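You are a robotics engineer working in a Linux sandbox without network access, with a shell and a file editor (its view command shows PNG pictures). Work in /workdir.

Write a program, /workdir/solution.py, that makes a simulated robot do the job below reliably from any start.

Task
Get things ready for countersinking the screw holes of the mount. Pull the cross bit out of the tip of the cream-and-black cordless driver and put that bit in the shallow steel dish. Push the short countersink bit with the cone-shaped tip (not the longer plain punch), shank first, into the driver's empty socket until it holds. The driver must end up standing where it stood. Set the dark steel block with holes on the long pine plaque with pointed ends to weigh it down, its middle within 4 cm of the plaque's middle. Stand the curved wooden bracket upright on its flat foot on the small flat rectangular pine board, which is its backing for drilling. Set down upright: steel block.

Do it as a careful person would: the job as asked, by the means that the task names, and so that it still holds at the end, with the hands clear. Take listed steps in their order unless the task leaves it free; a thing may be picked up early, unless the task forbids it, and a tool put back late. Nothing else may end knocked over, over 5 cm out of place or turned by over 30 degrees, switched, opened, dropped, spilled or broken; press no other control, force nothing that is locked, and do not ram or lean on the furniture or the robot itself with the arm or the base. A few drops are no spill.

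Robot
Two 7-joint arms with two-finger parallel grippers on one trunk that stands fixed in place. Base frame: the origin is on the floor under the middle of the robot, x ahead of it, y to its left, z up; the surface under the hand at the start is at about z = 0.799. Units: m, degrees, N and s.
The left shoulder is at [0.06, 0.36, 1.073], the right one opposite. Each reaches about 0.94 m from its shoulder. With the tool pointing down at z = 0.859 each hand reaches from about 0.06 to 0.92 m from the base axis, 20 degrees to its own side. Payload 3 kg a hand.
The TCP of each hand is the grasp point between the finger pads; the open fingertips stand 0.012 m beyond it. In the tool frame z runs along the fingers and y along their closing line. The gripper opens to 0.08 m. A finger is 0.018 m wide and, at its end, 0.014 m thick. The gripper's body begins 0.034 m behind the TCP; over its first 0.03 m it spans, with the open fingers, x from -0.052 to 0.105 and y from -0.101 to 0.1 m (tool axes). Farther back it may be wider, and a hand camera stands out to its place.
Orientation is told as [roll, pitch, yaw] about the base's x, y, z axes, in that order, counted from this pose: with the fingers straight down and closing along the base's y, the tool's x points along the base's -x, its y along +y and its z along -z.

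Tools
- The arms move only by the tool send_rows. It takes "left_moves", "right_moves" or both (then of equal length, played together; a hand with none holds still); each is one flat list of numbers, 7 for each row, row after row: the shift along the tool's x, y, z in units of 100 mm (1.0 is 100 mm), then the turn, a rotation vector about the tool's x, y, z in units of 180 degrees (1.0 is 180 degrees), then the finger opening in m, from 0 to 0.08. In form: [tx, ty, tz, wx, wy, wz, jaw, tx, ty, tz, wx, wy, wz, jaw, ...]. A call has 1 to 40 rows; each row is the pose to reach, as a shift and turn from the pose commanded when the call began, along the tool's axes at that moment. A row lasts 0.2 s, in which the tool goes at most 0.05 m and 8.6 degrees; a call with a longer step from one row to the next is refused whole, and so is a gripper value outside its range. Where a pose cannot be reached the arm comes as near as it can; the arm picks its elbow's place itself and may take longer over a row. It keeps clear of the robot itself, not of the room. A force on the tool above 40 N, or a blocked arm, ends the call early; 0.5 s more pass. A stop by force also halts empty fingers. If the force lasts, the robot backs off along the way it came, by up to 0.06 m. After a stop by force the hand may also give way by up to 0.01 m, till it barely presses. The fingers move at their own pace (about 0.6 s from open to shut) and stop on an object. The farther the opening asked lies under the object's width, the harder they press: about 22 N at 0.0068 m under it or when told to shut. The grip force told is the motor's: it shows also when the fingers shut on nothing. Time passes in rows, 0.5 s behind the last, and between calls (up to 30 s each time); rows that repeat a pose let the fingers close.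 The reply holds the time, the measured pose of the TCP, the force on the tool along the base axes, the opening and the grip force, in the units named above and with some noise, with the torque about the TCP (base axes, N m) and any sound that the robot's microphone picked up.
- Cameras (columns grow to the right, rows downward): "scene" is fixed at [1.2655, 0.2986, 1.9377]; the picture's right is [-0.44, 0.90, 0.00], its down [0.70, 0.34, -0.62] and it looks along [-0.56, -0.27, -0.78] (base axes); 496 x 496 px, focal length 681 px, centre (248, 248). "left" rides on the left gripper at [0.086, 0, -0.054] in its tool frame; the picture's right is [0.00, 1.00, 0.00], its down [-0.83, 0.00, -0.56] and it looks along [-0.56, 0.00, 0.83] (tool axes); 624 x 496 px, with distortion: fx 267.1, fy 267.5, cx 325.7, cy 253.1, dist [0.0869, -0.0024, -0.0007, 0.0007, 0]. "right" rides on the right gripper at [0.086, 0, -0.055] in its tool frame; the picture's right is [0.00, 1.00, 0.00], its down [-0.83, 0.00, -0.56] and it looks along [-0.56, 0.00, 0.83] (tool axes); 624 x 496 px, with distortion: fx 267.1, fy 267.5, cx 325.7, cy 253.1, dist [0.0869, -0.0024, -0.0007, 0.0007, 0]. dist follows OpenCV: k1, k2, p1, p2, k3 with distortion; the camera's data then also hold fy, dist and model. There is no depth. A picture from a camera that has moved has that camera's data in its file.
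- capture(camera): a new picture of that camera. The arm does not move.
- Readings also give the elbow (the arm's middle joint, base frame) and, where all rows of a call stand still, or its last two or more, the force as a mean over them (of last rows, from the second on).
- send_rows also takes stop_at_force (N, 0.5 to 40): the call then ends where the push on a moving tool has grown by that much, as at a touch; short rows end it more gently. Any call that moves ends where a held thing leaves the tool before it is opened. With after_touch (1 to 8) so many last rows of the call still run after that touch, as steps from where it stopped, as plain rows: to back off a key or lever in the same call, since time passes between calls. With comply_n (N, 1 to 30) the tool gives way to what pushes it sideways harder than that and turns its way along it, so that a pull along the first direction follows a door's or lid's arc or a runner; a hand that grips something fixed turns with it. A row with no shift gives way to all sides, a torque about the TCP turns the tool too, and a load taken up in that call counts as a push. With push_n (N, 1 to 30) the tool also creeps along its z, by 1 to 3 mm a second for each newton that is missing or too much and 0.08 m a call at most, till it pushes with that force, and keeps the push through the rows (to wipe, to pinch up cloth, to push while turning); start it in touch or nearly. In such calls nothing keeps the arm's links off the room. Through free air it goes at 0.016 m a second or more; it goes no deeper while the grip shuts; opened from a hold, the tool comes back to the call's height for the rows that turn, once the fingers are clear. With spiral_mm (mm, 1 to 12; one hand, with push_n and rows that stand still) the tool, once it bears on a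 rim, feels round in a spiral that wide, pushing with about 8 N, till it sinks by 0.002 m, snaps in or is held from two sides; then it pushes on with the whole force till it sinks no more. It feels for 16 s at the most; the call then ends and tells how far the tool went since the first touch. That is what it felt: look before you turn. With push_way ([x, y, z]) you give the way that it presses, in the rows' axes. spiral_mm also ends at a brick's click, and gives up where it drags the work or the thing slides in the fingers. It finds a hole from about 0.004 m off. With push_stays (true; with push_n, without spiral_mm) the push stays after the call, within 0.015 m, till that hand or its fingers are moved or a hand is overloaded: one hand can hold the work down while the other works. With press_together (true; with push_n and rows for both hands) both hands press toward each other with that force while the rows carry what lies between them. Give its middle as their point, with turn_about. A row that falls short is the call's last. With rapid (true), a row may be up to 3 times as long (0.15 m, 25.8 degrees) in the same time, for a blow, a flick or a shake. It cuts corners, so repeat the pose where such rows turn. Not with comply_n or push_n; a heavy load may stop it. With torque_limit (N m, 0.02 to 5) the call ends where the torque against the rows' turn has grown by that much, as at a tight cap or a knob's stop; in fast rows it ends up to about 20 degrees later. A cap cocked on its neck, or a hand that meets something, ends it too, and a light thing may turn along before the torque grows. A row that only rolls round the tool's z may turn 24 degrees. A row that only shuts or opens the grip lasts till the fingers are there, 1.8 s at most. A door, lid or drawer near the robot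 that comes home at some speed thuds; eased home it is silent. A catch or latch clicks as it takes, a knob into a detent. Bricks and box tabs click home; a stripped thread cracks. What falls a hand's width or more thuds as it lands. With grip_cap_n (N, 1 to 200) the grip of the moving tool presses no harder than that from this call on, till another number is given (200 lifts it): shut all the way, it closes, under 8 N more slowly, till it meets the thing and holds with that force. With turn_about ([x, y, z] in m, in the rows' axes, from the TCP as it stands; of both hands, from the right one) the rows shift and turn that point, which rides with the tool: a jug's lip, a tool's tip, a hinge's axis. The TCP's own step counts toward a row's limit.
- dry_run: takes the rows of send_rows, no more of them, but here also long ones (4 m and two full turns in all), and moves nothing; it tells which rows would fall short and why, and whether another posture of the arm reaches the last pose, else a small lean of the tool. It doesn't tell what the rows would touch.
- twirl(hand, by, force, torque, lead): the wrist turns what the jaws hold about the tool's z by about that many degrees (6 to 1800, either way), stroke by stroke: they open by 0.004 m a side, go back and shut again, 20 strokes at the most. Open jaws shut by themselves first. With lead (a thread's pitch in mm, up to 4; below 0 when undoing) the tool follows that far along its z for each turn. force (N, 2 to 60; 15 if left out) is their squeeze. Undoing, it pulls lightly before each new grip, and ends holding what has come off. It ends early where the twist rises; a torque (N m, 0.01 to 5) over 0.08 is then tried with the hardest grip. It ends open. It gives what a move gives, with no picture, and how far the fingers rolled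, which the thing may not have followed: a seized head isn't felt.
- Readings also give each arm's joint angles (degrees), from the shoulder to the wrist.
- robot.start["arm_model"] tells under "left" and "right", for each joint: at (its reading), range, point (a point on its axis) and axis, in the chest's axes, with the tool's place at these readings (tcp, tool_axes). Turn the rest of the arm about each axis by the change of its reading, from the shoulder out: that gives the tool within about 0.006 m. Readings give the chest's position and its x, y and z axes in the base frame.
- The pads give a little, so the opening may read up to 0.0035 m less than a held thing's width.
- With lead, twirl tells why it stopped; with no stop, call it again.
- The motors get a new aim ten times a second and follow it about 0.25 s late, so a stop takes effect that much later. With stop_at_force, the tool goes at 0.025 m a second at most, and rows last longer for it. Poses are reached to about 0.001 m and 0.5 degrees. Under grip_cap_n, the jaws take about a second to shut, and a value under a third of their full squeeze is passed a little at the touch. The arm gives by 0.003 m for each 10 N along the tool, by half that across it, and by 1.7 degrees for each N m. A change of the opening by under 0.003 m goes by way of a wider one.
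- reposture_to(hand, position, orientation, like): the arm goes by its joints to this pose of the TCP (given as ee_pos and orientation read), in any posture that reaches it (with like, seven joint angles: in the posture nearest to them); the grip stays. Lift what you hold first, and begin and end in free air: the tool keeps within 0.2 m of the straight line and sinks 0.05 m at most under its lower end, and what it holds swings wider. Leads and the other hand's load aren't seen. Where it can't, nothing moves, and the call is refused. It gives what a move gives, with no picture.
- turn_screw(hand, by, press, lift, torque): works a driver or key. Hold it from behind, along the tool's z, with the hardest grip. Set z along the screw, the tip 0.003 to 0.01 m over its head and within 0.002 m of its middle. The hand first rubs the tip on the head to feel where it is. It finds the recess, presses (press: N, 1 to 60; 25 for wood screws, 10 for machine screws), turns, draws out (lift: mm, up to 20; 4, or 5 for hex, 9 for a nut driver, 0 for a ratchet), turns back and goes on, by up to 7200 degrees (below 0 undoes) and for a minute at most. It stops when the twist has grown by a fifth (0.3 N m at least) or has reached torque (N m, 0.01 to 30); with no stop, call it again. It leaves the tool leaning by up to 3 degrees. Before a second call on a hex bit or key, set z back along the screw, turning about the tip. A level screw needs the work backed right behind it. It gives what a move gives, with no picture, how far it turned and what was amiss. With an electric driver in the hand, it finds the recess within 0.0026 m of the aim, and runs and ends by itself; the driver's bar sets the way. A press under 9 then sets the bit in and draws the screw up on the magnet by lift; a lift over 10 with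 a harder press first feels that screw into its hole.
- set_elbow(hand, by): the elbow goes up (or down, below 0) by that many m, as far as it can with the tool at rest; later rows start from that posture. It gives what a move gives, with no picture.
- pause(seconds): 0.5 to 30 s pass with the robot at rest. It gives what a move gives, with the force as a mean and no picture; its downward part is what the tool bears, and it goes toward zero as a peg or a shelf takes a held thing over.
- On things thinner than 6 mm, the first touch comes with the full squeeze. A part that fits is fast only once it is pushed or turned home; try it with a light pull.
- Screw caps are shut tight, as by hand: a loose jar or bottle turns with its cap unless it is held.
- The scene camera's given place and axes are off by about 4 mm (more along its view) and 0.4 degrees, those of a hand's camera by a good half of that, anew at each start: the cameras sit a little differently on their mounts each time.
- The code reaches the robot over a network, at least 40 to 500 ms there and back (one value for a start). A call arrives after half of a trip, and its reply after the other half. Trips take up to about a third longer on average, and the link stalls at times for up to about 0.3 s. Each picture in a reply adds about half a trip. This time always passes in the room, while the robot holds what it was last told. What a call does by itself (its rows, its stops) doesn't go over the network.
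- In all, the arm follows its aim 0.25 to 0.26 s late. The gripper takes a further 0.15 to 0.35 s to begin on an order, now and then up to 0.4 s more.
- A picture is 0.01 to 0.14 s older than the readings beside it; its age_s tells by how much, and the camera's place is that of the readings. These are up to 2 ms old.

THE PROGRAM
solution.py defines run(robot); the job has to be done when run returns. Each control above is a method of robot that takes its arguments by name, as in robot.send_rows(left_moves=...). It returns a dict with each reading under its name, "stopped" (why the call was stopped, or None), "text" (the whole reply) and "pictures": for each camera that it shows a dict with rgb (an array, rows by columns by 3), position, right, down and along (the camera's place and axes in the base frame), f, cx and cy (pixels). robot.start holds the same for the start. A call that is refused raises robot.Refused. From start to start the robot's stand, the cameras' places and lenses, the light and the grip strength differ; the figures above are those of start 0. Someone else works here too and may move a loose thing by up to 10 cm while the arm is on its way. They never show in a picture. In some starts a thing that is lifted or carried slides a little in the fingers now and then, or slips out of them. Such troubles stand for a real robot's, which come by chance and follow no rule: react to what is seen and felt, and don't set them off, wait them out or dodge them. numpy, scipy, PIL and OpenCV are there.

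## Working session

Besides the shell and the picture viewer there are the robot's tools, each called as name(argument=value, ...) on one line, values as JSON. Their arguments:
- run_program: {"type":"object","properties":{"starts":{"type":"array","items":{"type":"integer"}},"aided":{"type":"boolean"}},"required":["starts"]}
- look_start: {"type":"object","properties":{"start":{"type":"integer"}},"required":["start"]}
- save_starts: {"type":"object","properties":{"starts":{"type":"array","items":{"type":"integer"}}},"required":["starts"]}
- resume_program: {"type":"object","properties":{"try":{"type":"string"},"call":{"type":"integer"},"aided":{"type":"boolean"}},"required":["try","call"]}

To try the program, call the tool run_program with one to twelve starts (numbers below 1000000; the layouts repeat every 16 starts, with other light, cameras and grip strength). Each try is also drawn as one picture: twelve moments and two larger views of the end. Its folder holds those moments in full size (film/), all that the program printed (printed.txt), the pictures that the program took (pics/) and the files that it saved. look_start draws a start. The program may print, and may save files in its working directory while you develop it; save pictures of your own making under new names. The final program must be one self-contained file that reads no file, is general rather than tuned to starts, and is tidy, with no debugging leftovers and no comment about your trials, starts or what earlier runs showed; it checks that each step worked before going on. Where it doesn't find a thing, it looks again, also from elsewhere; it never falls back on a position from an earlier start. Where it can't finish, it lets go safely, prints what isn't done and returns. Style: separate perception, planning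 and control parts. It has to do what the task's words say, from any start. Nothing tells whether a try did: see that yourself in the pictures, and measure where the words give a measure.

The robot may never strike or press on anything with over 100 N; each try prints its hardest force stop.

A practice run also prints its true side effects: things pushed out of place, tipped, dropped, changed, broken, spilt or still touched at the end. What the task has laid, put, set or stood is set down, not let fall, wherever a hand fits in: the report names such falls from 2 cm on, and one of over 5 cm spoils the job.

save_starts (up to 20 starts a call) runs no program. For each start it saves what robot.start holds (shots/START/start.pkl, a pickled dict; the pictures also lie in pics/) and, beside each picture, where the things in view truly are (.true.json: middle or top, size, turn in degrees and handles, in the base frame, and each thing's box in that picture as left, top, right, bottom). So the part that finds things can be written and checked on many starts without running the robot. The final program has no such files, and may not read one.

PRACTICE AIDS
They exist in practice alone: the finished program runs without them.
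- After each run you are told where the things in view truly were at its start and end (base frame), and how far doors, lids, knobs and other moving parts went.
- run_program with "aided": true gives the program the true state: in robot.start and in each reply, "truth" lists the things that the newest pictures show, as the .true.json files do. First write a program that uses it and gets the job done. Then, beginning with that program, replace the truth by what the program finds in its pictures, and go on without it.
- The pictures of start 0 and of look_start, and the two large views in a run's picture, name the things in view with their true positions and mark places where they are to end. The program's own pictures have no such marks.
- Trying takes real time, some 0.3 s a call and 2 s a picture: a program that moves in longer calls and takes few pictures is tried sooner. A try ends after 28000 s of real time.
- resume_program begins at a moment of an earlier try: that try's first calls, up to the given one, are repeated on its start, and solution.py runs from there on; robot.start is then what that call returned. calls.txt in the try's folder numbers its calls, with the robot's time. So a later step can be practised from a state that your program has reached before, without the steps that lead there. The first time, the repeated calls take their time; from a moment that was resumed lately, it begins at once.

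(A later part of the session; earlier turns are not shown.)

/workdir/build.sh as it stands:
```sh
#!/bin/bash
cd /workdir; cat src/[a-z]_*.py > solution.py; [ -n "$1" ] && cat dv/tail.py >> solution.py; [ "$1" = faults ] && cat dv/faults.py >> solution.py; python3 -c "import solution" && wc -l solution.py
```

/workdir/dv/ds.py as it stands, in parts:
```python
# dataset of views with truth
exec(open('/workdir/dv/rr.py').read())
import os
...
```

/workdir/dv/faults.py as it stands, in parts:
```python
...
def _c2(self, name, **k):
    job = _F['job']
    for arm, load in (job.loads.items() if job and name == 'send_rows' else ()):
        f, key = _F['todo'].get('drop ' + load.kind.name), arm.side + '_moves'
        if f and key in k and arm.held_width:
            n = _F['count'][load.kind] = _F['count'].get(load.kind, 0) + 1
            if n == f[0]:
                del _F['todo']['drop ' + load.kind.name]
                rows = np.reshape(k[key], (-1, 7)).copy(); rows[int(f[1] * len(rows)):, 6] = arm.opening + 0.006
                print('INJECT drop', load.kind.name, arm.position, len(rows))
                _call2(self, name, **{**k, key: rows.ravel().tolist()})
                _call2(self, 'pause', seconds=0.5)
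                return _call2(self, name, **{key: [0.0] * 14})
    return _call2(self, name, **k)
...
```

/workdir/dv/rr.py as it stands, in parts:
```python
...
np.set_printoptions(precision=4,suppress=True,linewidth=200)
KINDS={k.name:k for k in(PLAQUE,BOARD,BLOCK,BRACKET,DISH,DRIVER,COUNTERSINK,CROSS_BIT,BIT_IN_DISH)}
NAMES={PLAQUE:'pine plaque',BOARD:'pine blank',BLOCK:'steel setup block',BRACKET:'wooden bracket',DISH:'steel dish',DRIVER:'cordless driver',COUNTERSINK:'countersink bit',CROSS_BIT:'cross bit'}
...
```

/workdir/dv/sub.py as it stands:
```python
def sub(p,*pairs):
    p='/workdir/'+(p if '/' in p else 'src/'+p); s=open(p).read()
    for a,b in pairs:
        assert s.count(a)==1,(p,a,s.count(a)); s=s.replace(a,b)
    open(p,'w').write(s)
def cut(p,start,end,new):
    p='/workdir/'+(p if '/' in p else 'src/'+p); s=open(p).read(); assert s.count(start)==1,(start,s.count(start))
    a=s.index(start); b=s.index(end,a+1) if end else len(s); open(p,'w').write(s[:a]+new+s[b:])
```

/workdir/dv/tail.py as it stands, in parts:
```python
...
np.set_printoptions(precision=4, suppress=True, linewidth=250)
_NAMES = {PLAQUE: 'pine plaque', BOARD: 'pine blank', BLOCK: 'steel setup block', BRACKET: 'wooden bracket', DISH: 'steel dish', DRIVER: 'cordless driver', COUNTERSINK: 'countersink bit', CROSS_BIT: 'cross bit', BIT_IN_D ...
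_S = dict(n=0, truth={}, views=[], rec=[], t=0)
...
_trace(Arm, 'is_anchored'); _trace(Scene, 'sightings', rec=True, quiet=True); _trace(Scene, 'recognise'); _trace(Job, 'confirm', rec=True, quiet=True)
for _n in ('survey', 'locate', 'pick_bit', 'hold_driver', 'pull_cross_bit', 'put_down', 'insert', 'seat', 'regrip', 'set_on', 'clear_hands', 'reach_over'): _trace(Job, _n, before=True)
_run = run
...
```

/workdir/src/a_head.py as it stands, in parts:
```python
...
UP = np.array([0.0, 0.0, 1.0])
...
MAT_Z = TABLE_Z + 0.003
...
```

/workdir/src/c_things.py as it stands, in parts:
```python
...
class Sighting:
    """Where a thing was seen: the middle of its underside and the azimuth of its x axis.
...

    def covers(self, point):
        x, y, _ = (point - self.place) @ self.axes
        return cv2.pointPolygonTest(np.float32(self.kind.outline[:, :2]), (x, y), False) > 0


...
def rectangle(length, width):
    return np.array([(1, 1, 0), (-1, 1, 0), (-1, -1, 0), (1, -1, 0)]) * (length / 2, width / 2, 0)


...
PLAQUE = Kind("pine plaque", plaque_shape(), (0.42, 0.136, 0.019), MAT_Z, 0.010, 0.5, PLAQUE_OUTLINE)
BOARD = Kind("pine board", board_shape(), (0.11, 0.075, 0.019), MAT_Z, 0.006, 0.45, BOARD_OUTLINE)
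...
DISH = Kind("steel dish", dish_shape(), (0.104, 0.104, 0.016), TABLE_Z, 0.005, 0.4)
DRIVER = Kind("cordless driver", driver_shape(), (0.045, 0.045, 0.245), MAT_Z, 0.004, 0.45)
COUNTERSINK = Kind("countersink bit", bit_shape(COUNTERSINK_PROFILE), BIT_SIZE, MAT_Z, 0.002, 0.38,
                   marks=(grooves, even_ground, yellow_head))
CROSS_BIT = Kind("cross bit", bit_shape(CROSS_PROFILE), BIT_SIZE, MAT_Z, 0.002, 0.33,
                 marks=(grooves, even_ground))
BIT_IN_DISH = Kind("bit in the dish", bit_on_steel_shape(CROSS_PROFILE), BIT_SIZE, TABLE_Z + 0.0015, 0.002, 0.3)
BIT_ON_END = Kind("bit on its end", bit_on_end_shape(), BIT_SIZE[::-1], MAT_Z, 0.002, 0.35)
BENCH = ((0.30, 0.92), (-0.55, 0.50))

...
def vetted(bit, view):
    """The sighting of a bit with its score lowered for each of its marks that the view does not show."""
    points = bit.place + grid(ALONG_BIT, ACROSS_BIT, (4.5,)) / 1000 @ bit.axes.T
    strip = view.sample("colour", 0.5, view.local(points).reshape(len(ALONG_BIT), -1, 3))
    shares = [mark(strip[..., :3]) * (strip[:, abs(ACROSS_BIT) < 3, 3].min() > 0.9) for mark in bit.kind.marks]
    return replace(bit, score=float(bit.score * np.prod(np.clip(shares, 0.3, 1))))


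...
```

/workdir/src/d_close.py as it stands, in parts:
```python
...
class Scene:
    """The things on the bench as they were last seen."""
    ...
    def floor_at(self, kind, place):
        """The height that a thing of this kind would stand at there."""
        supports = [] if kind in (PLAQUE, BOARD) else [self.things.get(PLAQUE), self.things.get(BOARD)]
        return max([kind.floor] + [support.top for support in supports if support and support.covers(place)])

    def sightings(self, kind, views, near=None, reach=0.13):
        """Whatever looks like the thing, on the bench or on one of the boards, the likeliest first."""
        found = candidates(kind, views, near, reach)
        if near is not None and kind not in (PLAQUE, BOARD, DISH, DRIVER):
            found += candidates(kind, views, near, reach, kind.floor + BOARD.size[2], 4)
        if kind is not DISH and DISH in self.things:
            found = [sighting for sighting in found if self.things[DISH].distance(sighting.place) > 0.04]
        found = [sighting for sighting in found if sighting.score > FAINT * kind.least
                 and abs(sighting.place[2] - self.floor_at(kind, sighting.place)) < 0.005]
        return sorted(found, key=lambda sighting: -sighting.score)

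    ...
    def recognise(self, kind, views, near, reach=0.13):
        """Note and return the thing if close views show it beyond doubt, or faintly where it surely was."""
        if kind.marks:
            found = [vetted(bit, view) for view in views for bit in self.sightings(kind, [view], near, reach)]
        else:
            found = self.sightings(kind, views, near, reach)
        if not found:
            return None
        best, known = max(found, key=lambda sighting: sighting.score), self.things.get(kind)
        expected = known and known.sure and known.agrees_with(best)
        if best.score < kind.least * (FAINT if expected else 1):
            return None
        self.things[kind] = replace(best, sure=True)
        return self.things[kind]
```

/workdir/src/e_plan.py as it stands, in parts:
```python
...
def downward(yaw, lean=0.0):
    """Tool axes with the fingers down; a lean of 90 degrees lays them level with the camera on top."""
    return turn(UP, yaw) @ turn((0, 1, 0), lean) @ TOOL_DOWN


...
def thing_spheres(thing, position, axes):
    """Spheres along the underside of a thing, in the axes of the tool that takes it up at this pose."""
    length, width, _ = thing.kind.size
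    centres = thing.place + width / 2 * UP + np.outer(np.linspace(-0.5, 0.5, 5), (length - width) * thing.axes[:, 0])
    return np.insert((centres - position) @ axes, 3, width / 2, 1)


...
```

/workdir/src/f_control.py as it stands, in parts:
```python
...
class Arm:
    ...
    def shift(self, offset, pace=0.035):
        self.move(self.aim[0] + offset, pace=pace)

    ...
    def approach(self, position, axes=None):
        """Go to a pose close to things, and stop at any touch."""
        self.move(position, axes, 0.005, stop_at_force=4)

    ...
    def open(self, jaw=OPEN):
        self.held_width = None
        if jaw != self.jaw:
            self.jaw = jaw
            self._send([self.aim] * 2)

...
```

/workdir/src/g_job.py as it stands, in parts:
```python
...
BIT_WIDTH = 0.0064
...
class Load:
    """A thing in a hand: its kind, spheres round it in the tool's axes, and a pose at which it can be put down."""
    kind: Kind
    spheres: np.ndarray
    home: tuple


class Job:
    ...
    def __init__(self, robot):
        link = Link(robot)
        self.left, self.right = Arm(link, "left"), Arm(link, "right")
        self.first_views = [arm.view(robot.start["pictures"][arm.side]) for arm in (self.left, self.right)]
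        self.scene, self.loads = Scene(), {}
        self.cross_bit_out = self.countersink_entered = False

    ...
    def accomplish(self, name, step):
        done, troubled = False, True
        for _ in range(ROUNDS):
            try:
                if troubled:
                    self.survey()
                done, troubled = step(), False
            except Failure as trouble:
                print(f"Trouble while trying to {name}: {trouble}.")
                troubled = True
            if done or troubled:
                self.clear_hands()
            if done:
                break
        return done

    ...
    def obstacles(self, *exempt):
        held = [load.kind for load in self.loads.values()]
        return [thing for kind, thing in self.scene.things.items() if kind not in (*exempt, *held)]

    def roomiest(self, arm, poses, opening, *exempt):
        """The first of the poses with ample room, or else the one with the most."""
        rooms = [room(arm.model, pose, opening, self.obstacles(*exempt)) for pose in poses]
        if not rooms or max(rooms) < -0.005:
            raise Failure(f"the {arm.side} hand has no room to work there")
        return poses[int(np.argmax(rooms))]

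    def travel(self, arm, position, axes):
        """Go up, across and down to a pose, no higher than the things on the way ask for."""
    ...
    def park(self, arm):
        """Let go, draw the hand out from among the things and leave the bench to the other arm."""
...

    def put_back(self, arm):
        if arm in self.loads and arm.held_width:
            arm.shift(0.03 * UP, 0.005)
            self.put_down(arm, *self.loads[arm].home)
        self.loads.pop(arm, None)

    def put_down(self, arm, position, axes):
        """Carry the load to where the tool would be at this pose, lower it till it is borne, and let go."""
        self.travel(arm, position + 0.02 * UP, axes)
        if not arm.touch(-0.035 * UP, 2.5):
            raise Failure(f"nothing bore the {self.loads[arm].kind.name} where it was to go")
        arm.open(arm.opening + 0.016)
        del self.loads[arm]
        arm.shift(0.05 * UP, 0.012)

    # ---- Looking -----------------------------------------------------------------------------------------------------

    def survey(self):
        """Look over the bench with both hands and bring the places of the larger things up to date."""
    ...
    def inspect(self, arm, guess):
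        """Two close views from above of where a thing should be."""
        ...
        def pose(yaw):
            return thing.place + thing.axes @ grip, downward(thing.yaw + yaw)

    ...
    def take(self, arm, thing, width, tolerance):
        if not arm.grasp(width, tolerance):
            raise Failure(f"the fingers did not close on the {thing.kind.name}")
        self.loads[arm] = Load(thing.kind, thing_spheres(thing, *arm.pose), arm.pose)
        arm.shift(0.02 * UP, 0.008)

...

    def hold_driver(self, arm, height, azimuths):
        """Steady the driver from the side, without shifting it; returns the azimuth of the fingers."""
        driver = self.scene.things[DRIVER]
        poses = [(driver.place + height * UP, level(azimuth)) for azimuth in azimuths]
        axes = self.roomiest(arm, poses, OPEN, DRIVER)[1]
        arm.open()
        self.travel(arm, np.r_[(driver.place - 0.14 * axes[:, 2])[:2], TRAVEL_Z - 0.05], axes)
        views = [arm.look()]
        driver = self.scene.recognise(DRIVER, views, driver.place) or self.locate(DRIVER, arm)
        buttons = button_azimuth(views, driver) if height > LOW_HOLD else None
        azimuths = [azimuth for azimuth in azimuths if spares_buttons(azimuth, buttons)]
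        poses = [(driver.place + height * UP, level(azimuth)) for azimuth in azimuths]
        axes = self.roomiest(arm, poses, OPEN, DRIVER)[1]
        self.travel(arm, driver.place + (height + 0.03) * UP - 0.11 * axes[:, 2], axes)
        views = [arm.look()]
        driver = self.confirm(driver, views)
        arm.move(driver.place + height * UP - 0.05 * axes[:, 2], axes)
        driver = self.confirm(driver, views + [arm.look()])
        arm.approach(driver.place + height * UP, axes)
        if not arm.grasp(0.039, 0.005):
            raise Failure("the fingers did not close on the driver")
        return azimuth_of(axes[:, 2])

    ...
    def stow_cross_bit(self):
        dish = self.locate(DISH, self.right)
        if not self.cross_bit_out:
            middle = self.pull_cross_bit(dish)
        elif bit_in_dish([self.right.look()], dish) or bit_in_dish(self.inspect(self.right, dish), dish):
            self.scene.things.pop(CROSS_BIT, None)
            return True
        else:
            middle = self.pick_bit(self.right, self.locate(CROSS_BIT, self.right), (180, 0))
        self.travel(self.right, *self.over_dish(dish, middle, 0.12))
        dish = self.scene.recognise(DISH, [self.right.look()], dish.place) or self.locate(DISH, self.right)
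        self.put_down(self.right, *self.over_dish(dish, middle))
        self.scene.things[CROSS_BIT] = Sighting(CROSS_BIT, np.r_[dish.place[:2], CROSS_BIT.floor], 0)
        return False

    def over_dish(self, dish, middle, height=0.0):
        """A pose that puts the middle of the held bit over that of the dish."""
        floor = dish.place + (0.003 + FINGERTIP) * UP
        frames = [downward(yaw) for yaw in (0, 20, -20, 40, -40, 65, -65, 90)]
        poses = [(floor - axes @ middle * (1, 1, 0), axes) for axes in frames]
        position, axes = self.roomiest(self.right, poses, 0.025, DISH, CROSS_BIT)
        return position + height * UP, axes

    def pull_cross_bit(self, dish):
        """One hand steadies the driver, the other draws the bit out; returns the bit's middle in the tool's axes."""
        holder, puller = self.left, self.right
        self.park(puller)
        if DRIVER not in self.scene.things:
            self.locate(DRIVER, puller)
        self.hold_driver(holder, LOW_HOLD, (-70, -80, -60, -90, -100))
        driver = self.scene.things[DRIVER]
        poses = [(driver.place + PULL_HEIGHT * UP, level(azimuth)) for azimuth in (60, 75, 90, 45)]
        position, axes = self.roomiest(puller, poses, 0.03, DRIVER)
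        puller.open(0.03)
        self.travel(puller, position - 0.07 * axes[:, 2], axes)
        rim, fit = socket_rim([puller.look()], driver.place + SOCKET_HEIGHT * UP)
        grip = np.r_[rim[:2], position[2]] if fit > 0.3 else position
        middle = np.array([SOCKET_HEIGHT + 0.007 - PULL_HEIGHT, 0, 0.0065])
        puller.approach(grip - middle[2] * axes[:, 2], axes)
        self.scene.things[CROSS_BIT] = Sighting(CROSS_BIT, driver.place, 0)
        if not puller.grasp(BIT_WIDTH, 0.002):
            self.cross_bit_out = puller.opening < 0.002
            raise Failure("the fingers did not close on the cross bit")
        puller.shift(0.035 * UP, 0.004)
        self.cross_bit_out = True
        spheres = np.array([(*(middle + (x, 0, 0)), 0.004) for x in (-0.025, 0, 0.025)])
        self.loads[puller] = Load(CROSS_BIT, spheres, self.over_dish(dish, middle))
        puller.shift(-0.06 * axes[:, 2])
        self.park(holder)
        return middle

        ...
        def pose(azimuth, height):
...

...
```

```bash
cd /workdir && cat > /tmp/e7.py <<'EOF'
exec(open('/workdir/dv/sub.py').read())
sub('c_things.py',("BIT_SIZE[::-1], MAT_Z, 0.002, 0.35)","BIT_SIZE[::-1], MAT_Z, 0.002, 0.4)"),
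('''    def covers(self, point):
        x, y, _ = (point - self.place) @ self.axes
        return cv2.pointPolygonTest(np.float32(self.kind.outline[:, :2]), (x, y), False) > 0
''','''    def covers(self, point, margin=0.0):
        """Whether a point lies within the thing's outline, or its box, as seen from above."""
        outline = rectangle(*self.kind.size[:2]) if self.kind.outline is None else self.kind.outline
        x, y, _ = (point - self.place) @ self.axes
        return cv2.pointPolygonTest(np.float32(outline[:, :2]), (x, y), True) > -margin
'''))
sub('d_close.py',('''        if kind.marks:
            found = [vetted(bit, view) for view in views for bit in self.sightings(kind, [view], near, reach)]
''','''        if kind is CROSS_BIT:
            self.recognise(COUNTERSINK, views, near, reach)
        if kind.marks:
            others = [thing for other, thing in self.things.items() if thing.sure and other not in (kind, *BOARDS)]
            found = [vetted(bit, view) for view in views for bit in self.sightings(kind, [view], near, reach)
                     if not any(thing.covers(bit.place, 0.005) for thing in others)]
'''),
("[] if kind in (PLAQUE, BOARD) else [self.things.get(PLAQUE), self.things.get(BOARD)]","[] if kind in BOARDS else [self.things.get(board) for board in BOARDS]"),
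("kind not in (PLAQUE, BOARD, DISH, DRIVER)","kind not in (*BOARDS, DISH, DRIVER)"))
sub('c_things.py',("BENCH = (","BOARDS = (PLAQUE, BOARD)\nBENCH = ("))
sub('g_job.py',('''    """A thing in a hand: its kind, spheres round it in the tool's axes, and a pose at which it can be put down."""
    kind: Kind
    spheres: np.ndarray
    home: tuple
''','''    """A thing in a hand: spheres round it in the tool's axes, and where it can be put down, with the tool's pose."""
    spheres: np.ndarray
    home: Sighting
    pose: tuple
'''),
("self.scene, self.loads = Scene(), {}","self.scene, self.loads, self.lost_bits = Scene(), {}, {}"),
('''        done, troubled = False, True
''','''        done, troubled, self.lost_bits = False, True, {}
'''),
('''                    self.survey()
''','''                    self.survey()
                    for arm in list(self.lost_bits):
                        self.lay_flat(arm)
'''),
("held = [load.kind for load","held = [load.home.kind for load"),
("{self.loads[arm].kind.name}","{self.loads[arm].home.kind.name}"),
("Load(thing.kind, thing_spheres(thing, *arm.pose), arm.pose)","Load(thing_spheres(thing, *arm.pose), thing, arm.pose)"),
("Load(CROSS_BIT, spheres, self.over_dish(dish, middle))","Load(spheres, Sighting(CROSS_BIT, dish.place, 0), self.over_dish(dish, middle))"),
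("Sighting(CROSS_BIT, np.r_[dish.place[:2], CROSS_BIT.floor], 0)","Sighting(CROSS_BIT, dish.place, 0)"),
('''    def hold_driver(self''','''    def lay_flat(self, arm):
        """If the bit that this hand lost has landed on its end, take it with a leaning hand and lay it down."""
        lost = self.lost_bits[arm]
        guess = self.scene.things[lost.home.kind]
        bit = self.scene.recognise(BIT_ON_END, self.inspect(arm, guess), guess.place, 0.05)
        if bit:
            self.scene.things[lost.home.kind] = self.scene.things.pop(BIT_ON_END)
            poses = [(bit.place + 0.04 * UP, downward(180 - arm.model.sign * azimuth, 60))
                     for azimuth in (60, 75, 45, 90, 30, 105, 15, 120, 0, -15, -30)]
            position, axes = self.roomiest(arm, poses, 0.03, lost.home.kind)
            arm.open(0.03)
            self.travel(arm, position - 0.07 * axes[:, 2], axes)
            arm.approach(position, axes)
            self.take(arm, bit, BIT_WIDTH, 0.002)
            self.loads[arm] = replace(lost, spheres=self.loads[arm].spheres)
            arm.shift(-0.05 * axes[:, 2])
            self.put_back(arm)
        del self.lost_bits[arm]
        self.park(arm)

    def hold_driver(self'''))
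cut('g_job.py','    def put_back','    def put_down','''    def put_back(self, arm):
        """Put down what the hand still carries; what it has lost will be sought below it."""
        load = self.loads.get(arm)
        if load is None:
            return
        kind = load.home.kind
        try:
            if arm.held_width:
                arm.shift(0.03 * UP, 0.005)
                self.put_down(arm, *load.pose)
                self.scene.things[kind] = load.home
        finally:
            if self.loads.pop(arm, None):
                self.scene.things[kind] = Sighting(kind, np.r_[arm.position[:2], kind.floor], load.home.yaw)
                if kind in (CROSS_BIT, COUNTERSINK):
                    self.lost_bits[arm] = load

''')
sub('dv/faults.py',("_F['todo'].get('drop ' + load.kind.name), arm.side + '_moves'","_F['todo'].get('drop ' + load.home.kind.name), arm.side + '_moves'; load.kind = load.home.kind"),("self.loads[arm].home\n","self.loads[arm].pose\n"))
sub('dv/tail.py',("BIT_IN_DISH: 'cross bit'}","BIT_IN_DISH: 'cross bit', BIT_ON_END: 'countersink bit'}"),("'regrip', ","'regrip', 'lay_flat', "))
sub('dv/rr.py',("CROSS_BIT,BIT_IN_DISH)}","CROSS_BIT,BIT_IN_DISH,BIT_ON_END)}"))
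EOF
python3 /tmp/e7.py; ./build.sh faults; grep -n "def park" -A14 src/g_job.py | head -20; grep FAULTS runs/023_start5[01]/log.txt
```

```text
1574 solution.py
89:    def park(self, arm):
90-        """Let go, draw the hand out from among the things and leave the bench to the other arm."""
91-        position = PARKING * (1, arm.model.sign, 1)
92-        if np.linalg.norm(arm.position - position) < 0.02:
93-            return
94-        arm.open(arm.jaw or min(arm.opening + 0.016, OPEN))
95-        if is_level(arm.axes) and arm.position[2] < TRAVEL_Z - 0.02:
96-            arm.open()
97-            arm.shift(-0.08 * arm.axes[:, 2])
98-        arm.rise(TRAVEL_Z)
99-        arm.open()
100-        arm.swing(position, downward(0))
101-
102-    def clear_hands(self):
103-        """Put down whatever is still carried, let go of the driver and park both arms."""
runs/023_start50/log.txt:FAULTS /workdir/runs/023_start50 {'drop cross bit': [2, 0.3], 'drop steel block': [3, 0.3]}
runs/023_start51/log.txt:FAULTS /workdir/runs/023_start51 {'drop countersink bit': [1, 0.6], 'drop wooden bracket': [3, 0.4]}
```

```bash
cd /workdir && cat > /tmp/e8.py <<'EOF'
exec(open('/workdir/dv/sub.py').read())
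sub('g_job.py',('''        puller.shift(0.035 * UP, 0.004)
        self.cross_bit_out = True
''',''),('''self.over_dish(dish, middle))
        puller.shift(-0.06''','''self.over_dish(dish, middle))
        puller.shift(0.035 * UP, 0.004)
        self.cross_bit_out = True
        puller.shift(-0.06'''))
EOF
python3 /tmp/e8.py; cat > dv/faults.json <<'EOF'
{"60": {"drop cross bit": [3, 0.3], "move countersink bit": [0.05, -0.08, 0, -75]},
 "61": {"drop countersink bit": [3, 0.3], "drop wooden bracket": [3, 0.25]},
 "62": {"drop cross bit": [1, 0.9], "move countersink bit": [0.06, 0.06, 0, 150], "drop steel block": [3, 0.5]},
 "63": {"move countersink bit": [-0.02, -0.095, 0, 60], "drop wooden bracket": [3, 0.65]},
 "64": {"drop cross bit": [4, 0.5], "move countersink bit": [0.07, 0.0, 0, -110]},
 "65": {"drop countersink bit": [2, 0.5], "drop cross bit": [2, 0.6], "drop steel block": [3, 0.15]}}
EOF
./build.sh faults
```

```text
1574 solution.py
```

run_program(starts=[60,61,62,63,64,65], aided=true)

```text
start 60: the program ran to its end; ended at 608 s after 386 calls; force stops 0; side effects: none; picture: runs/024_start60/film.png
truly, at the start (base frame, m): driver socket middle [0.65, -0.12, 1.0], turned to 0.0 degrees (shut 0.0, open 360.0); steel dish top [0.62, -0.28, 0.801], turned -90.0 degrees; countersink bit middle [0.672, 0.108, 0.805], turned 101.0 degrees; steel setup block middle [0.602, 0.268, 0.827], turned -55.0 degrees; pine plaque middle [0.538, 0.099, 0.811], turned -90.0 degrees; wooden bracket middle [0.683, 0.267, 0.838], turned 11.0 degrees; pine blank middle [0.4, 0.2, 0.812], turned -90.0 degrees; cross bit middle [0.65, -0.12, 1.021], turned -90.0 degrees; driver forward button middle [0.65, -0.143, 0.954], slid to -0.0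 (shut 0.0, open 0.003); driver reverse button middle [0.65, -0.143, 0.934], slid to -0.0 (shut 0.0, open 0.003); cordless driver middle [0.65, -0.12, 0.894], turned -90.0 degrees; blue screwdriver middle [0.414, -0.232, 0.815], turned 26.0 degrees; centre punch middle [0.458, -0.022, 0.806], turned 42.0 degrees; steel dish middle [0.62, -0.28, 0.807], turned -90.0 degrees; cutting mat middle [0.566, 0.107, 0.8], turned -90.0 degrees
truly, at the end (base frame, m): driver socket middle [0.65, -0.121, 1.0], turned to 0.1 degrees (shut 0.0, open 360.0); steel dish top [0.62, -0.28, 0.801], turned -90.0 degrees; countersink bit middle [0.65, -0.121, 1.02], turned 90.0 degrees; steel setup block middle [0.538, 0.1, 0.846], turned -55.0 degrees; pine plaque middle [0.538, 0.099, 0.811], turned -90.0 degrees; wooden bracket middle [0.399, 0.201, 0.857], turned 90.0 degrees; pine blank middle [0.4, 0.2, 0.812], turned -90.0 degrees; wax sponge middle [0.42, -0.54, 0.813]; sanding block middle [0.55, -0.43, 0.814], turned -20.0 degrees; ruler middle [0.365, 0.66, 0.8], turned -88.0 degrees
truly, parts that move: driver socket turns from 0 (shut) to 360 (open) degrees: 0 at the start, -0.3 to 0.8 on the way, 0.1 at the end; driver forward button slides from 0 (shut) to 3 (open) mm: -0 at the start, -0 to -0 on the way, -0 at the end; driver reverse button slides from 0 (shut) to 3 (open) mm: -0 at the start, -0 to -0 on the way, -0 at the end; hilt button slides from 0 (shut) to 2 (open) mm: -0 at the start, -0 to -0 on the way, -0 at the end; screw case catch turns from 0 (shut) to 80 (open) degrees: -0 at the start, -0 to -0 on the way, -0 at the end; screw case lid turns from 0 (shut) to 115 (open) degrees: -0 at the start, -0 to -0 on the way, -0 at the end; lamp shade turns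 from -20 (shut) to 50 (open) degrees: 0 at the start, 0 to 0 on the way, 0 at the end
1x the right hand lost what it held.; 1x the countersink bit is no longer where it was.; 1x The job is done.

start 61: the program ran to its end; ended at 1037 s after 673 calls; force stops 0; side effects: none; picture: runs/024_start61/film.png
truly, at the start (base frame, m): driver socket middle [0.65, -0.17, 1.0], turned to 0.0 degrees (shut 0.0, open 360.0); steel dish top [0.62, -0.33, 0.801], turned -90.0 degrees; countersink bit middle [0.672, 0.058, 0.805], turned 101.0 degrees; steel setup block middle [0.602, 0.218, 0.827], turned -55.0 degrees; pine plaque middle [0.538, 0.049, 0.811], turned -90.0 degrees; wooden bracket middle [0.683, 0.217, 0.838], turned 11.0 degrees; pine blank middle [0.4, 0.15, 0.812], turned -90.0 degrees; cross bit middle [0.65, -0.17, 1.021], turned -90.0 degrees; driver forward button middle [0.65, -0.193, 0.954], slid to -0.0 (shut 0.0, open 0.003); driver reverse button middle [0.65, -0.193, 0.934], slid to -0.0 (shut 0.0, open 0.003); cordless driver middle [0.65, -0.17, 0.894], turned -90.0 degrees; blue screwdriver middle [0.414, -0.282, 0.815], turned 26.0 degrees; steel dish middle [0.62, -0.33, 0.807], turned -90.0 degrees; centre punch middle [0.458, -0.072, 0.806], turned 42.0 degrees
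truly, at the end (base frame, m): driver socket middle [0.65, -0.172, 1.0], turned to -3.4 degrees (shut 0.0, open 360.0); steel dish top [0.62, -0.329, 0.801], turned -91.0 degrees; countersink bit middle [0.65, -0.172, 1.019], turned 115.0 degrees; steel setup block middle [0.538, 0.051, 0.846], turned -55.0 degrees; pine plaque middle [0.538, 0.049, 0.811], turned -90.0 degrees; wooden bracket middle [0.399, 0.156, 0.855], turned -88.0 degrees; pine blank middle [0.4, 0.15, 0.812], turned -90.0 degrees; wax sponge middle [0.42, -0.59, 0.813]; sanding block middle [0.55, -0.48, 0.814], turned -20.0 degrees; blue screwdriver middle [0.414, -0.282, 0.815], turned 26.0 degrees; driver forward button middle [0.65, -0.195, 0.954], slid to -0.0 (shut 0.0, open 0.003); driver reverse button middle [0.65, -0.195, 0.934], slid to -0.0 (shut 0.0, open 0.003)
truly, parts that move: driver socket turns from 0 (shut) to 360 (open) degrees: 0 at the start, -3.4 to 0.1 on the way, -3.4 at the end; driver forward button slides from 0 (shut) to 3 (open) mm: -0 at the start, -0 to -0 on the way, -0 at the end; driver reverse button slides from 0 (shut) to 3 (open) mm: -0 at the start, -0 to -0 on the way, -0 at the end; hilt button slides from 0 (shut) to 2 (open) mm: -0 at the start, -0 to -0 on the way, -0 at the end; screw case catch turns from 0 (shut) to 80 (open) degrees: -0 at the start, -0 to -0 on the way, -0 at the end; screw case lid turns from 0 (shut) to 115 (open) degrees: -0 at the start, -0 to -0 on the way, -0 at the end; lamp shade turns from -20 (shut) to 50 (open) degrees: 0 at the start, 0 to 0 on the way, 0 at the end
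2x the left hand lost what it held.; 4x the wooden bracket is nowhere to be seen.; 1x stand the bracket on the board.

start 62: the program ran to its end; ended at 724 s after 465 calls; force stops 0; side effects: none; picture: runs/024_start62/film.png
truly, at the start (base frame, m): driver socket middle [0.65, -0.17, 1.0], turned to 0.0 degrees (shut 0.0, open 360.0); steel dish top [0.62, -0.33, 0.801], turned -90.0 degrees; countersink bit middle [0.672, 0.058, 0.805], turned 101.0 degrees; steel setup block middle [0.602, 0.218, 0.827], turned -55.0 degrees; pine plaque middle [0.538, 0.049, 0.811], turned -90.0 degrees; wooden bracket middle [0.683, 0.217, 0.838], turned 11.0 degrees; pine blank middle [0.4, 0.15, 0.812], turned -90.0 degrees; cross bit middle [0.65, -0.17, 1.021], turned -90.0 degrees; driver forward button middle [0.65, -0.193, 0.954], slid to -0.0 (shut 0.0, open 0.003); driver reverse button middle [0.65, -0.193, 0.934], slid to -0.0 (shut 0.0, open 0.003); cordless driver middle [0.65, -0.17, 0.894], turned -90.0 degrees; blue screwdriver middle [0.414, -0.282, 0.815], turned 26.0 degrees; cutting mat middle [0.566, 0.057, 0.8], turned -90.0 degrees; steel dish middle [0.62, -0.33, 0.807], turned -90.0 degrees; centre punch middle [0.458, -0.072, 0.806], turned 42.0 degrees
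truly, at the end (base frame, m): driver socket middle [0.65, -0.17, 1.0], turned to 2.9 degrees (shut 0.0, open 360.0); steel dish top [0.621, -0.331, 0.801], turned -90.0 degrees; countersink bit middle [0.65, -0.17, 1.02], turned 91.0 degrees; steel setup block middle [0.541, 0.049, 0.846], turned -55.0 degrees; pine plaque middle [0.538, 0.049, 0.811], turned -90.0 degrees; wooden bracket middle [0.401, 0.15, 0.857], turned 90.0 degrees; pine blank middle [0.4, 0.15, 0.812], turned -90.0 degrees; wax sponge middle [0.42, -0.59, 0.813]; sanding block middle [0.55, -0.48, 0.814], turned -20.0 degrees; ruler middle [0.365, 0.61, 0.8], turned -88.0 degrees; blue screwdriver middle [0.414, -0.282, 0.815], turned 26.0 degrees; driver forward button middle [0.65, -0.193, 0.954], slid to -0.0 (shut 0.0, open 0.003); spring clamp middle [0.48, 0.67, 0.811], turned -60.0 degrees; driver reverse button middle [0.65, -0.193, 0.934], slid to -0.0 (shut 0.0, open 0.003)
truly, parts that move: driver socket turns from 0 (shut) to 360 (open) degrees: 0 at the start, -0.2 to 3.3 on the way, 2.9 at the end; driver forward button slides from 0 (shut) to 3 (open) mm: -0 at the start, -0 to -0 on the way, -0 at the end; driver reverse button slides from 0 (shut) to 3 (open) mm: -0 at the start, -0 to -0 on the way, -0 at the end; screw case catch turns from 0 (shut) to 80 (open) degrees: -0 at the start, -0 to -0 on the way, -0 at the end; screw case lid turns from 0 (shut) to 115 (open) degrees: -0 at the start, -0 to -0 on the way, -0 at the end; lamp shade turns from -20 (shut) to 50 (open) degrees: 0 at the start, 0 to 0 on the way, 0 at the end
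1x the right hand lost what it held.; 1x the countersink bit is no longer where it was.; 1x the left hand lost what it held.; 1x The job is done.

start 63: the program ran to its end; ended at 1124 s after 696 calls; force stops 1, the hardest at 40 N; side effects: none; picture: runs/024_start63/film.png
truly, at the start (base frame, m): driver socket middle [0.65, -0.17, 1.0], turned to 0.0 degrees (shut 0.0, open 360.0); steel dish top [0.62, -0.33, 0.801], turned -90.0 degrees; countersink bit middle [0.672, 0.058, 0.805], turned 101.0 degrees; steel setup block middle [0.602, 0.218, 0.827], turned -55.0 degrees; pine plaque middle [0.538, 0.049, 0.811], turned -90.0 degrees; wooden bracket middle [0.683, 0.217, 0.838], turned 11.0 degrees; pine blank middle [0.4, 0.15, 0.812], turned -90.0 degrees; cross bit middle [0.65, -0.17, 1.021], turned -90.0 degrees; driver forward button middle [0.65, -0.193, 0.954], slid to -0.0 (shut 0.0, open 0.003); driver reverse button middle [0.65, -0.193, 0.934], slid to -0.0 (shut 0.0, open 0.003); cordless driver middle [0.65, -0.17, 0.894], turned -90.0 degrees; steel dish middle [0.62, -0.33, 0.807], turned -90.0 degrees; blue screwdriver middle [0.414, -0.282, 0.815], turned 26.0 degrees
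truly, at the end (base frame, m): driver socket middle [0.65, -0.17, 1.0], turned to 1.2 degrees (shut 0.0, open 360.0); steel dish top [0.62, -0.33, 0.801], turned -90.0 degrees; countersink bit middle [0.65, -0.17, 1.02], turned 89.0 degrees; steel setup block middle [0.539, 0.051, 0.846], turned -55.0 degrees; pine plaque middle [0.538, 0.049, 0.811], turned -90.0 degrees; wooden bracket middle [0.459, 0.214, 0.822], turned 63.0 degrees; pine blank middle [0.4, 0.15, 0.812], turned -90.0 degrees; wax sponge middle [0.42, -0.59, 0.813]; sanding block middle [0.55, -0.48, 0.814], turned -20.0 degrees; blue screwdriver middle [0.414, -0.282, 0.815], turned 26.0 degrees; driver forward button middle [0.65, -0.193, 0.954], slid to -0.0 (shut 0.0, open 0.003); driver reverse button middle [0.65, -0.193, 0.934], slid to -0.0 (shut 0.0, open 0.003)
truly, parts that move: driver socket turns from 0 (shut) to 360 (open) degrees: 0 at the start, -0.1 to 1.5 on the way, 1.2 at the end; driver forward button slides from 0 (shut) to 3 (open) mm: -0 at the start, -0 to -0 on the way, -0 at the end; driver reverse button slides from 0 (shut) to 3 (open) mm: -0 at the start, -0 to -0 on the way, -0 at the end; hilt button slides from 0 (shut) to 2 (open) mm: -0 at the start, -0 to -0 on the way, -0 at the end; screw case catch turns from 0 (shut) to 80 (open) degrees: -0 at the start, -0 to -0 on the way, -0 at the end; screw case lid turns from 0 (shut) to 115 (open) degrees: -0 at the start, -0 to -0 on the way, -0 at the end; lamp shade turns from -20 (shut) to 50 (open) degrees: 0 at the start, 0 to 0 on the way, 0 at the end
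1x the countersink bit is no longer where it was.; 1x the left hand lost what it held.; 5x the wooden bracket is nowhere to be seen.; 1x stand the bracket on the board.

start 64: the program ran to its end; ended at 640 s after 393 calls; force stops 0; side effects: none; picture: runs/024_start64/film.png
truly, at the start (base frame, m): driver socket middle [0.7, -0.17, 1.0], turned to 0.0 degrees (shut 0.0, open 360.0); steel dish top [0.67, -0.33, 0.801], turned -90.0 degrees; countersink bit middle [0.722, 0.058, 0.805], turned 101.0 degrees; steel setup block middle [0.652, 0.218, 0.827], turned -55.0 degrees; pine plaque middle [0.588, 0.049, 0.811], turned -90.0 degrees; wooden bracket middle [0.733, 0.217, 0.838], turned 11.0 degrees; pine blank middle [0.45, 0.15, 0.812], turned -90.0 degrees; cross bit middle [0.7, -0.17, 1.021], turned -90.0 degrees; driver forward button middle [0.7, -0.193, 0.954], slid to -0.0 (shut 0.0, open 0.003); driver reverse button middle [0.7, -0.193, 0.934], slid to -0.0 (shut 0.0, open 0.003); cordless driver middle [0.7, -0.17, 0.894], turned -90.0 degrees; blue screwdriver middle [0.464, -0.282, 0.815], turned 26.0 degrees; centre punch middle [0.508, -0.072, 0.806], turned 42.0 degrees; cutting mat middle [0.616, 0.057, 0.8], turned -90.0 degrees; steel dish middle [0.67, -0.33, 0.807], turned -90.0 degrees
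truly, at the end (base frame, m): driver socket middle [0.701, -0.171, 1.0], turned to -1.4 degrees (shut 0.0, open 360.0); steel dish top [0.67, -0.33, 0.801], turned -90.0 degrees; countersink bit middle [0.701, -0.171, 1.02], turned 86.0 degrees; steel setup block middle [0.588, 0.052, 0.846], turned -55.0 degrees; pine plaque middle [0.588, 0.049, 0.811], turned -90.0 degrees; wooden bracket middle [0.45, 0.151, 0.857], turned 90.0 degrees; pine blank middle [0.45, 0.15, 0.812], turned -90.0 degrees; wax sponge middle [0.47, -0.59, 0.813]; ruler middle [0.415, 0.61, 0.8], turned -88.0 degrees; sanding block middle [0.6, -0.48, 0.814], turned -20.0 degrees; blue screwdriver middle [0.464, -0.282, 0.815], turned 26.0 degrees; spring clamp middle [0.53, 0.67, 0.811], turned -60.0 degrees
truly, parts that move: driver socket turns from 0 (shut) to 360 (open) degrees: 0 at the start, -1.4 to 1.3 on the way, -1.4 at the end; driver forward button slides from 0 (shut) to 3 (open) mm: -0 at the start, -0 to -0 on the way, -0 at the end; driver reverse button slides from 0 (shut) to 3 (open) mm: -0 at the start, -0 to -0 on the way, -0 at the end; screw case catch turns from 0 (shut) to 80 (open) degrees: -0 at the start, -0 to -0 on the way, -0 at the end; screw case lid turns from 0 (shut) to 115 (open) degrees: -0 at the start, -0 to -0 on the way, -0 at the end; lamp shade turns from -20 (shut) to 50 (open) degrees: 0 at the start, 0 to 0 on the way, 0 at the end
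1x the right hand lost what it held.; 1x the countersink bit is no longer where it was.; 1x The job is done.

start 65: the program ran to its end; ended at 1234 s after 724 calls; force stops 0; side effects: cross bit was dropped, not set down; countersink was dropped, not set down; picture: runs/024_start65/film.png
truly, at the start (base frame, m): driver socket middle [0.65, -0.12, 1.0], turned to 0.0 degrees (shut 0.0, open 360.0); steel dish top [0.62, -0.28, 0.801], turned -90.0 degrees; countersink bit middle [0.672, 0.108, 0.805], turned 101.0 degrees; steel setup block middle [0.602, 0.268, 0.827], turned -55.0 degrees; pine plaque middle [0.538, 0.099, 0.811], turned -90.0 degrees; wooden bracket middle [0.683, 0.267, 0.838], turned 11.0 degrees; pine blank middle [0.4, 0.2, 0.812], turned -90.0 degrees; cross bit middle [0.65, -0.12, 1.021], turned -90.0 degrees; driver forward button middle [0.65, -0.143, 0.954], slid to -0.0 (shut 0.0, open 0.003); driver reverse button middle [0.65, -0.143, 0.934], slid to -0.0 (shut 0.0, open 0.003); cordless driver middle [0.65, -0.12, 0.894], turned -90.0 degrees
truly, at the end (base frame, m): driver socket middle [0.65, -0.12, 1.0], turned to 2.8 degrees (shut 0.0, open 360.0); steel dish top [0.62, -0.28, 0.801], turned -90.0 degrees; countersink bit middle [0.65, -0.12, 1.02], turned 92.0 degrees; steel setup block middle [0.629, 0.238, 0.815], turned -66.0 degrees; pine plaque middle [0.538, 0.099, 0.811], turned -90.0 degrees; wooden bracket middle [0.4, 0.2, 0.857], turned 90.0 degrees; pine blank middle [0.4, 0.2, 0.812], turned -90.0 degrees; wax sponge middle [0.42, -0.54, 0.813]; sanding block middle [0.55, -0.43, 0.814], turned -20.0 degrees
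truly, parts that move: driver socket turns from 0 (shut) to 360 (open) degrees: 0 at the start, -0.1 to 2.8 on the way, 2.8 at the end; driver forward button slides from 0 (shut) to 3 (open) mm: -0 at the start, -0 to -0 on the way, -0 at the end; driver reverse button slides from 0 (shut) to 3 (open) mm: -0 at the start, -0 to -0 on the way, -0 at the end; hilt button slides from 0 (shut) to 2 (open) mm: -0 at the start, -0 to -0 on the way, -0 at the end; screw case catch turns from 0 (shut) to 80 (open) degrees: -0 at the start, -0 to -0 on the way, -0 at the end; screw case lid turns from 0 (shut) to 115 (open) degrees: -0 at the start, -0 to -0 on the way, -0 at the end; lamp shade turns from -20 (shut) to 50 (open) degrees: 0 at the start, 0 to 0 on the way, 0 at the end
1x the right hand lost what it held.; 2x the left hand lost what it held.; 5x the steel block is nowhere to be seen.; 1x set the steel block on the plaque.
```

```bash
cd /workdir; ls; ls src dv; wc -l src/*; cat build.sh; cat dv/faults.json; ls runs 2>/dev/null | tail -20
```

```text
__pycache__
aided1.py
build.sh
devlib.py
devlib2.py
dv
geo2.pkl
pics
runs
shots
solution.py
src
start0
tools
view
dv:
cal.py
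draw.py
ds.py
ev.py
evbits.py
evend.py
evmarks.py
evmiss.py
faults.json
faults.py
g2.py
geo.py
ins.py
lg.sh
old.py
rr.py
slips.py
sub.py
t1.py
tail.py

src:
a_head.py
b_view.py
c_things.py
d_close.py
e_plan.py
f_control.py
g_job.py
   54 src/a_head.py
  234 src/b_view.py
  259 src/c_things.py
  114 src/d_close.py
  156 src/e_plan.py
  180 src/f_control.py
  447 src/g_job.py
 1444 total
#!/bin/bash
cd /workdir; cat src/[a-z]_*.py > solution.py; [ -n "$1" ] && cat dv/tail.py >> solution.py; [ "$1" = faults ] && cat dv/faults.py >> solution.py; python3 -c "import solution" && wc -l solution.py
{"60": {"drop cross bit": [3, 0.3], "move countersink bit": [0.05, -0.08, 0, -75]},
 "61": {"drop countersink bit": [3, 0.3], "drop wooden bracket": [3, 0.25]},
 "62": {"drop cross bit": [1, 0.9], "move countersink bit": [0.06, 0.06, 0, 150], "drop steel block": [3, 0.5]},
 "63": {"move countersink bit": [-0.02, -0.095, 0, 60], "drop wooden bracket": [3, 0.65]},
 "64": {"drop cross bit": [4, 0.5], "move countersink bit": [0.07, 0.0, 0, -110]},
 "65": {"drop countersink bit": [2, 0.5], "drop cross bit": [2, 0.6], "drop steel block": [3, 0.15]}}
022_start1001
022_start1102
022_start1203
022_start1304
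022_start1405
022_start1506
022_start1607
022_start1708
023_start50
023_start51
023_start52
023_start53
023_start54
023_start55
024_start60
024_start61
024_start62
024_start63
024_start64
024_start65
```

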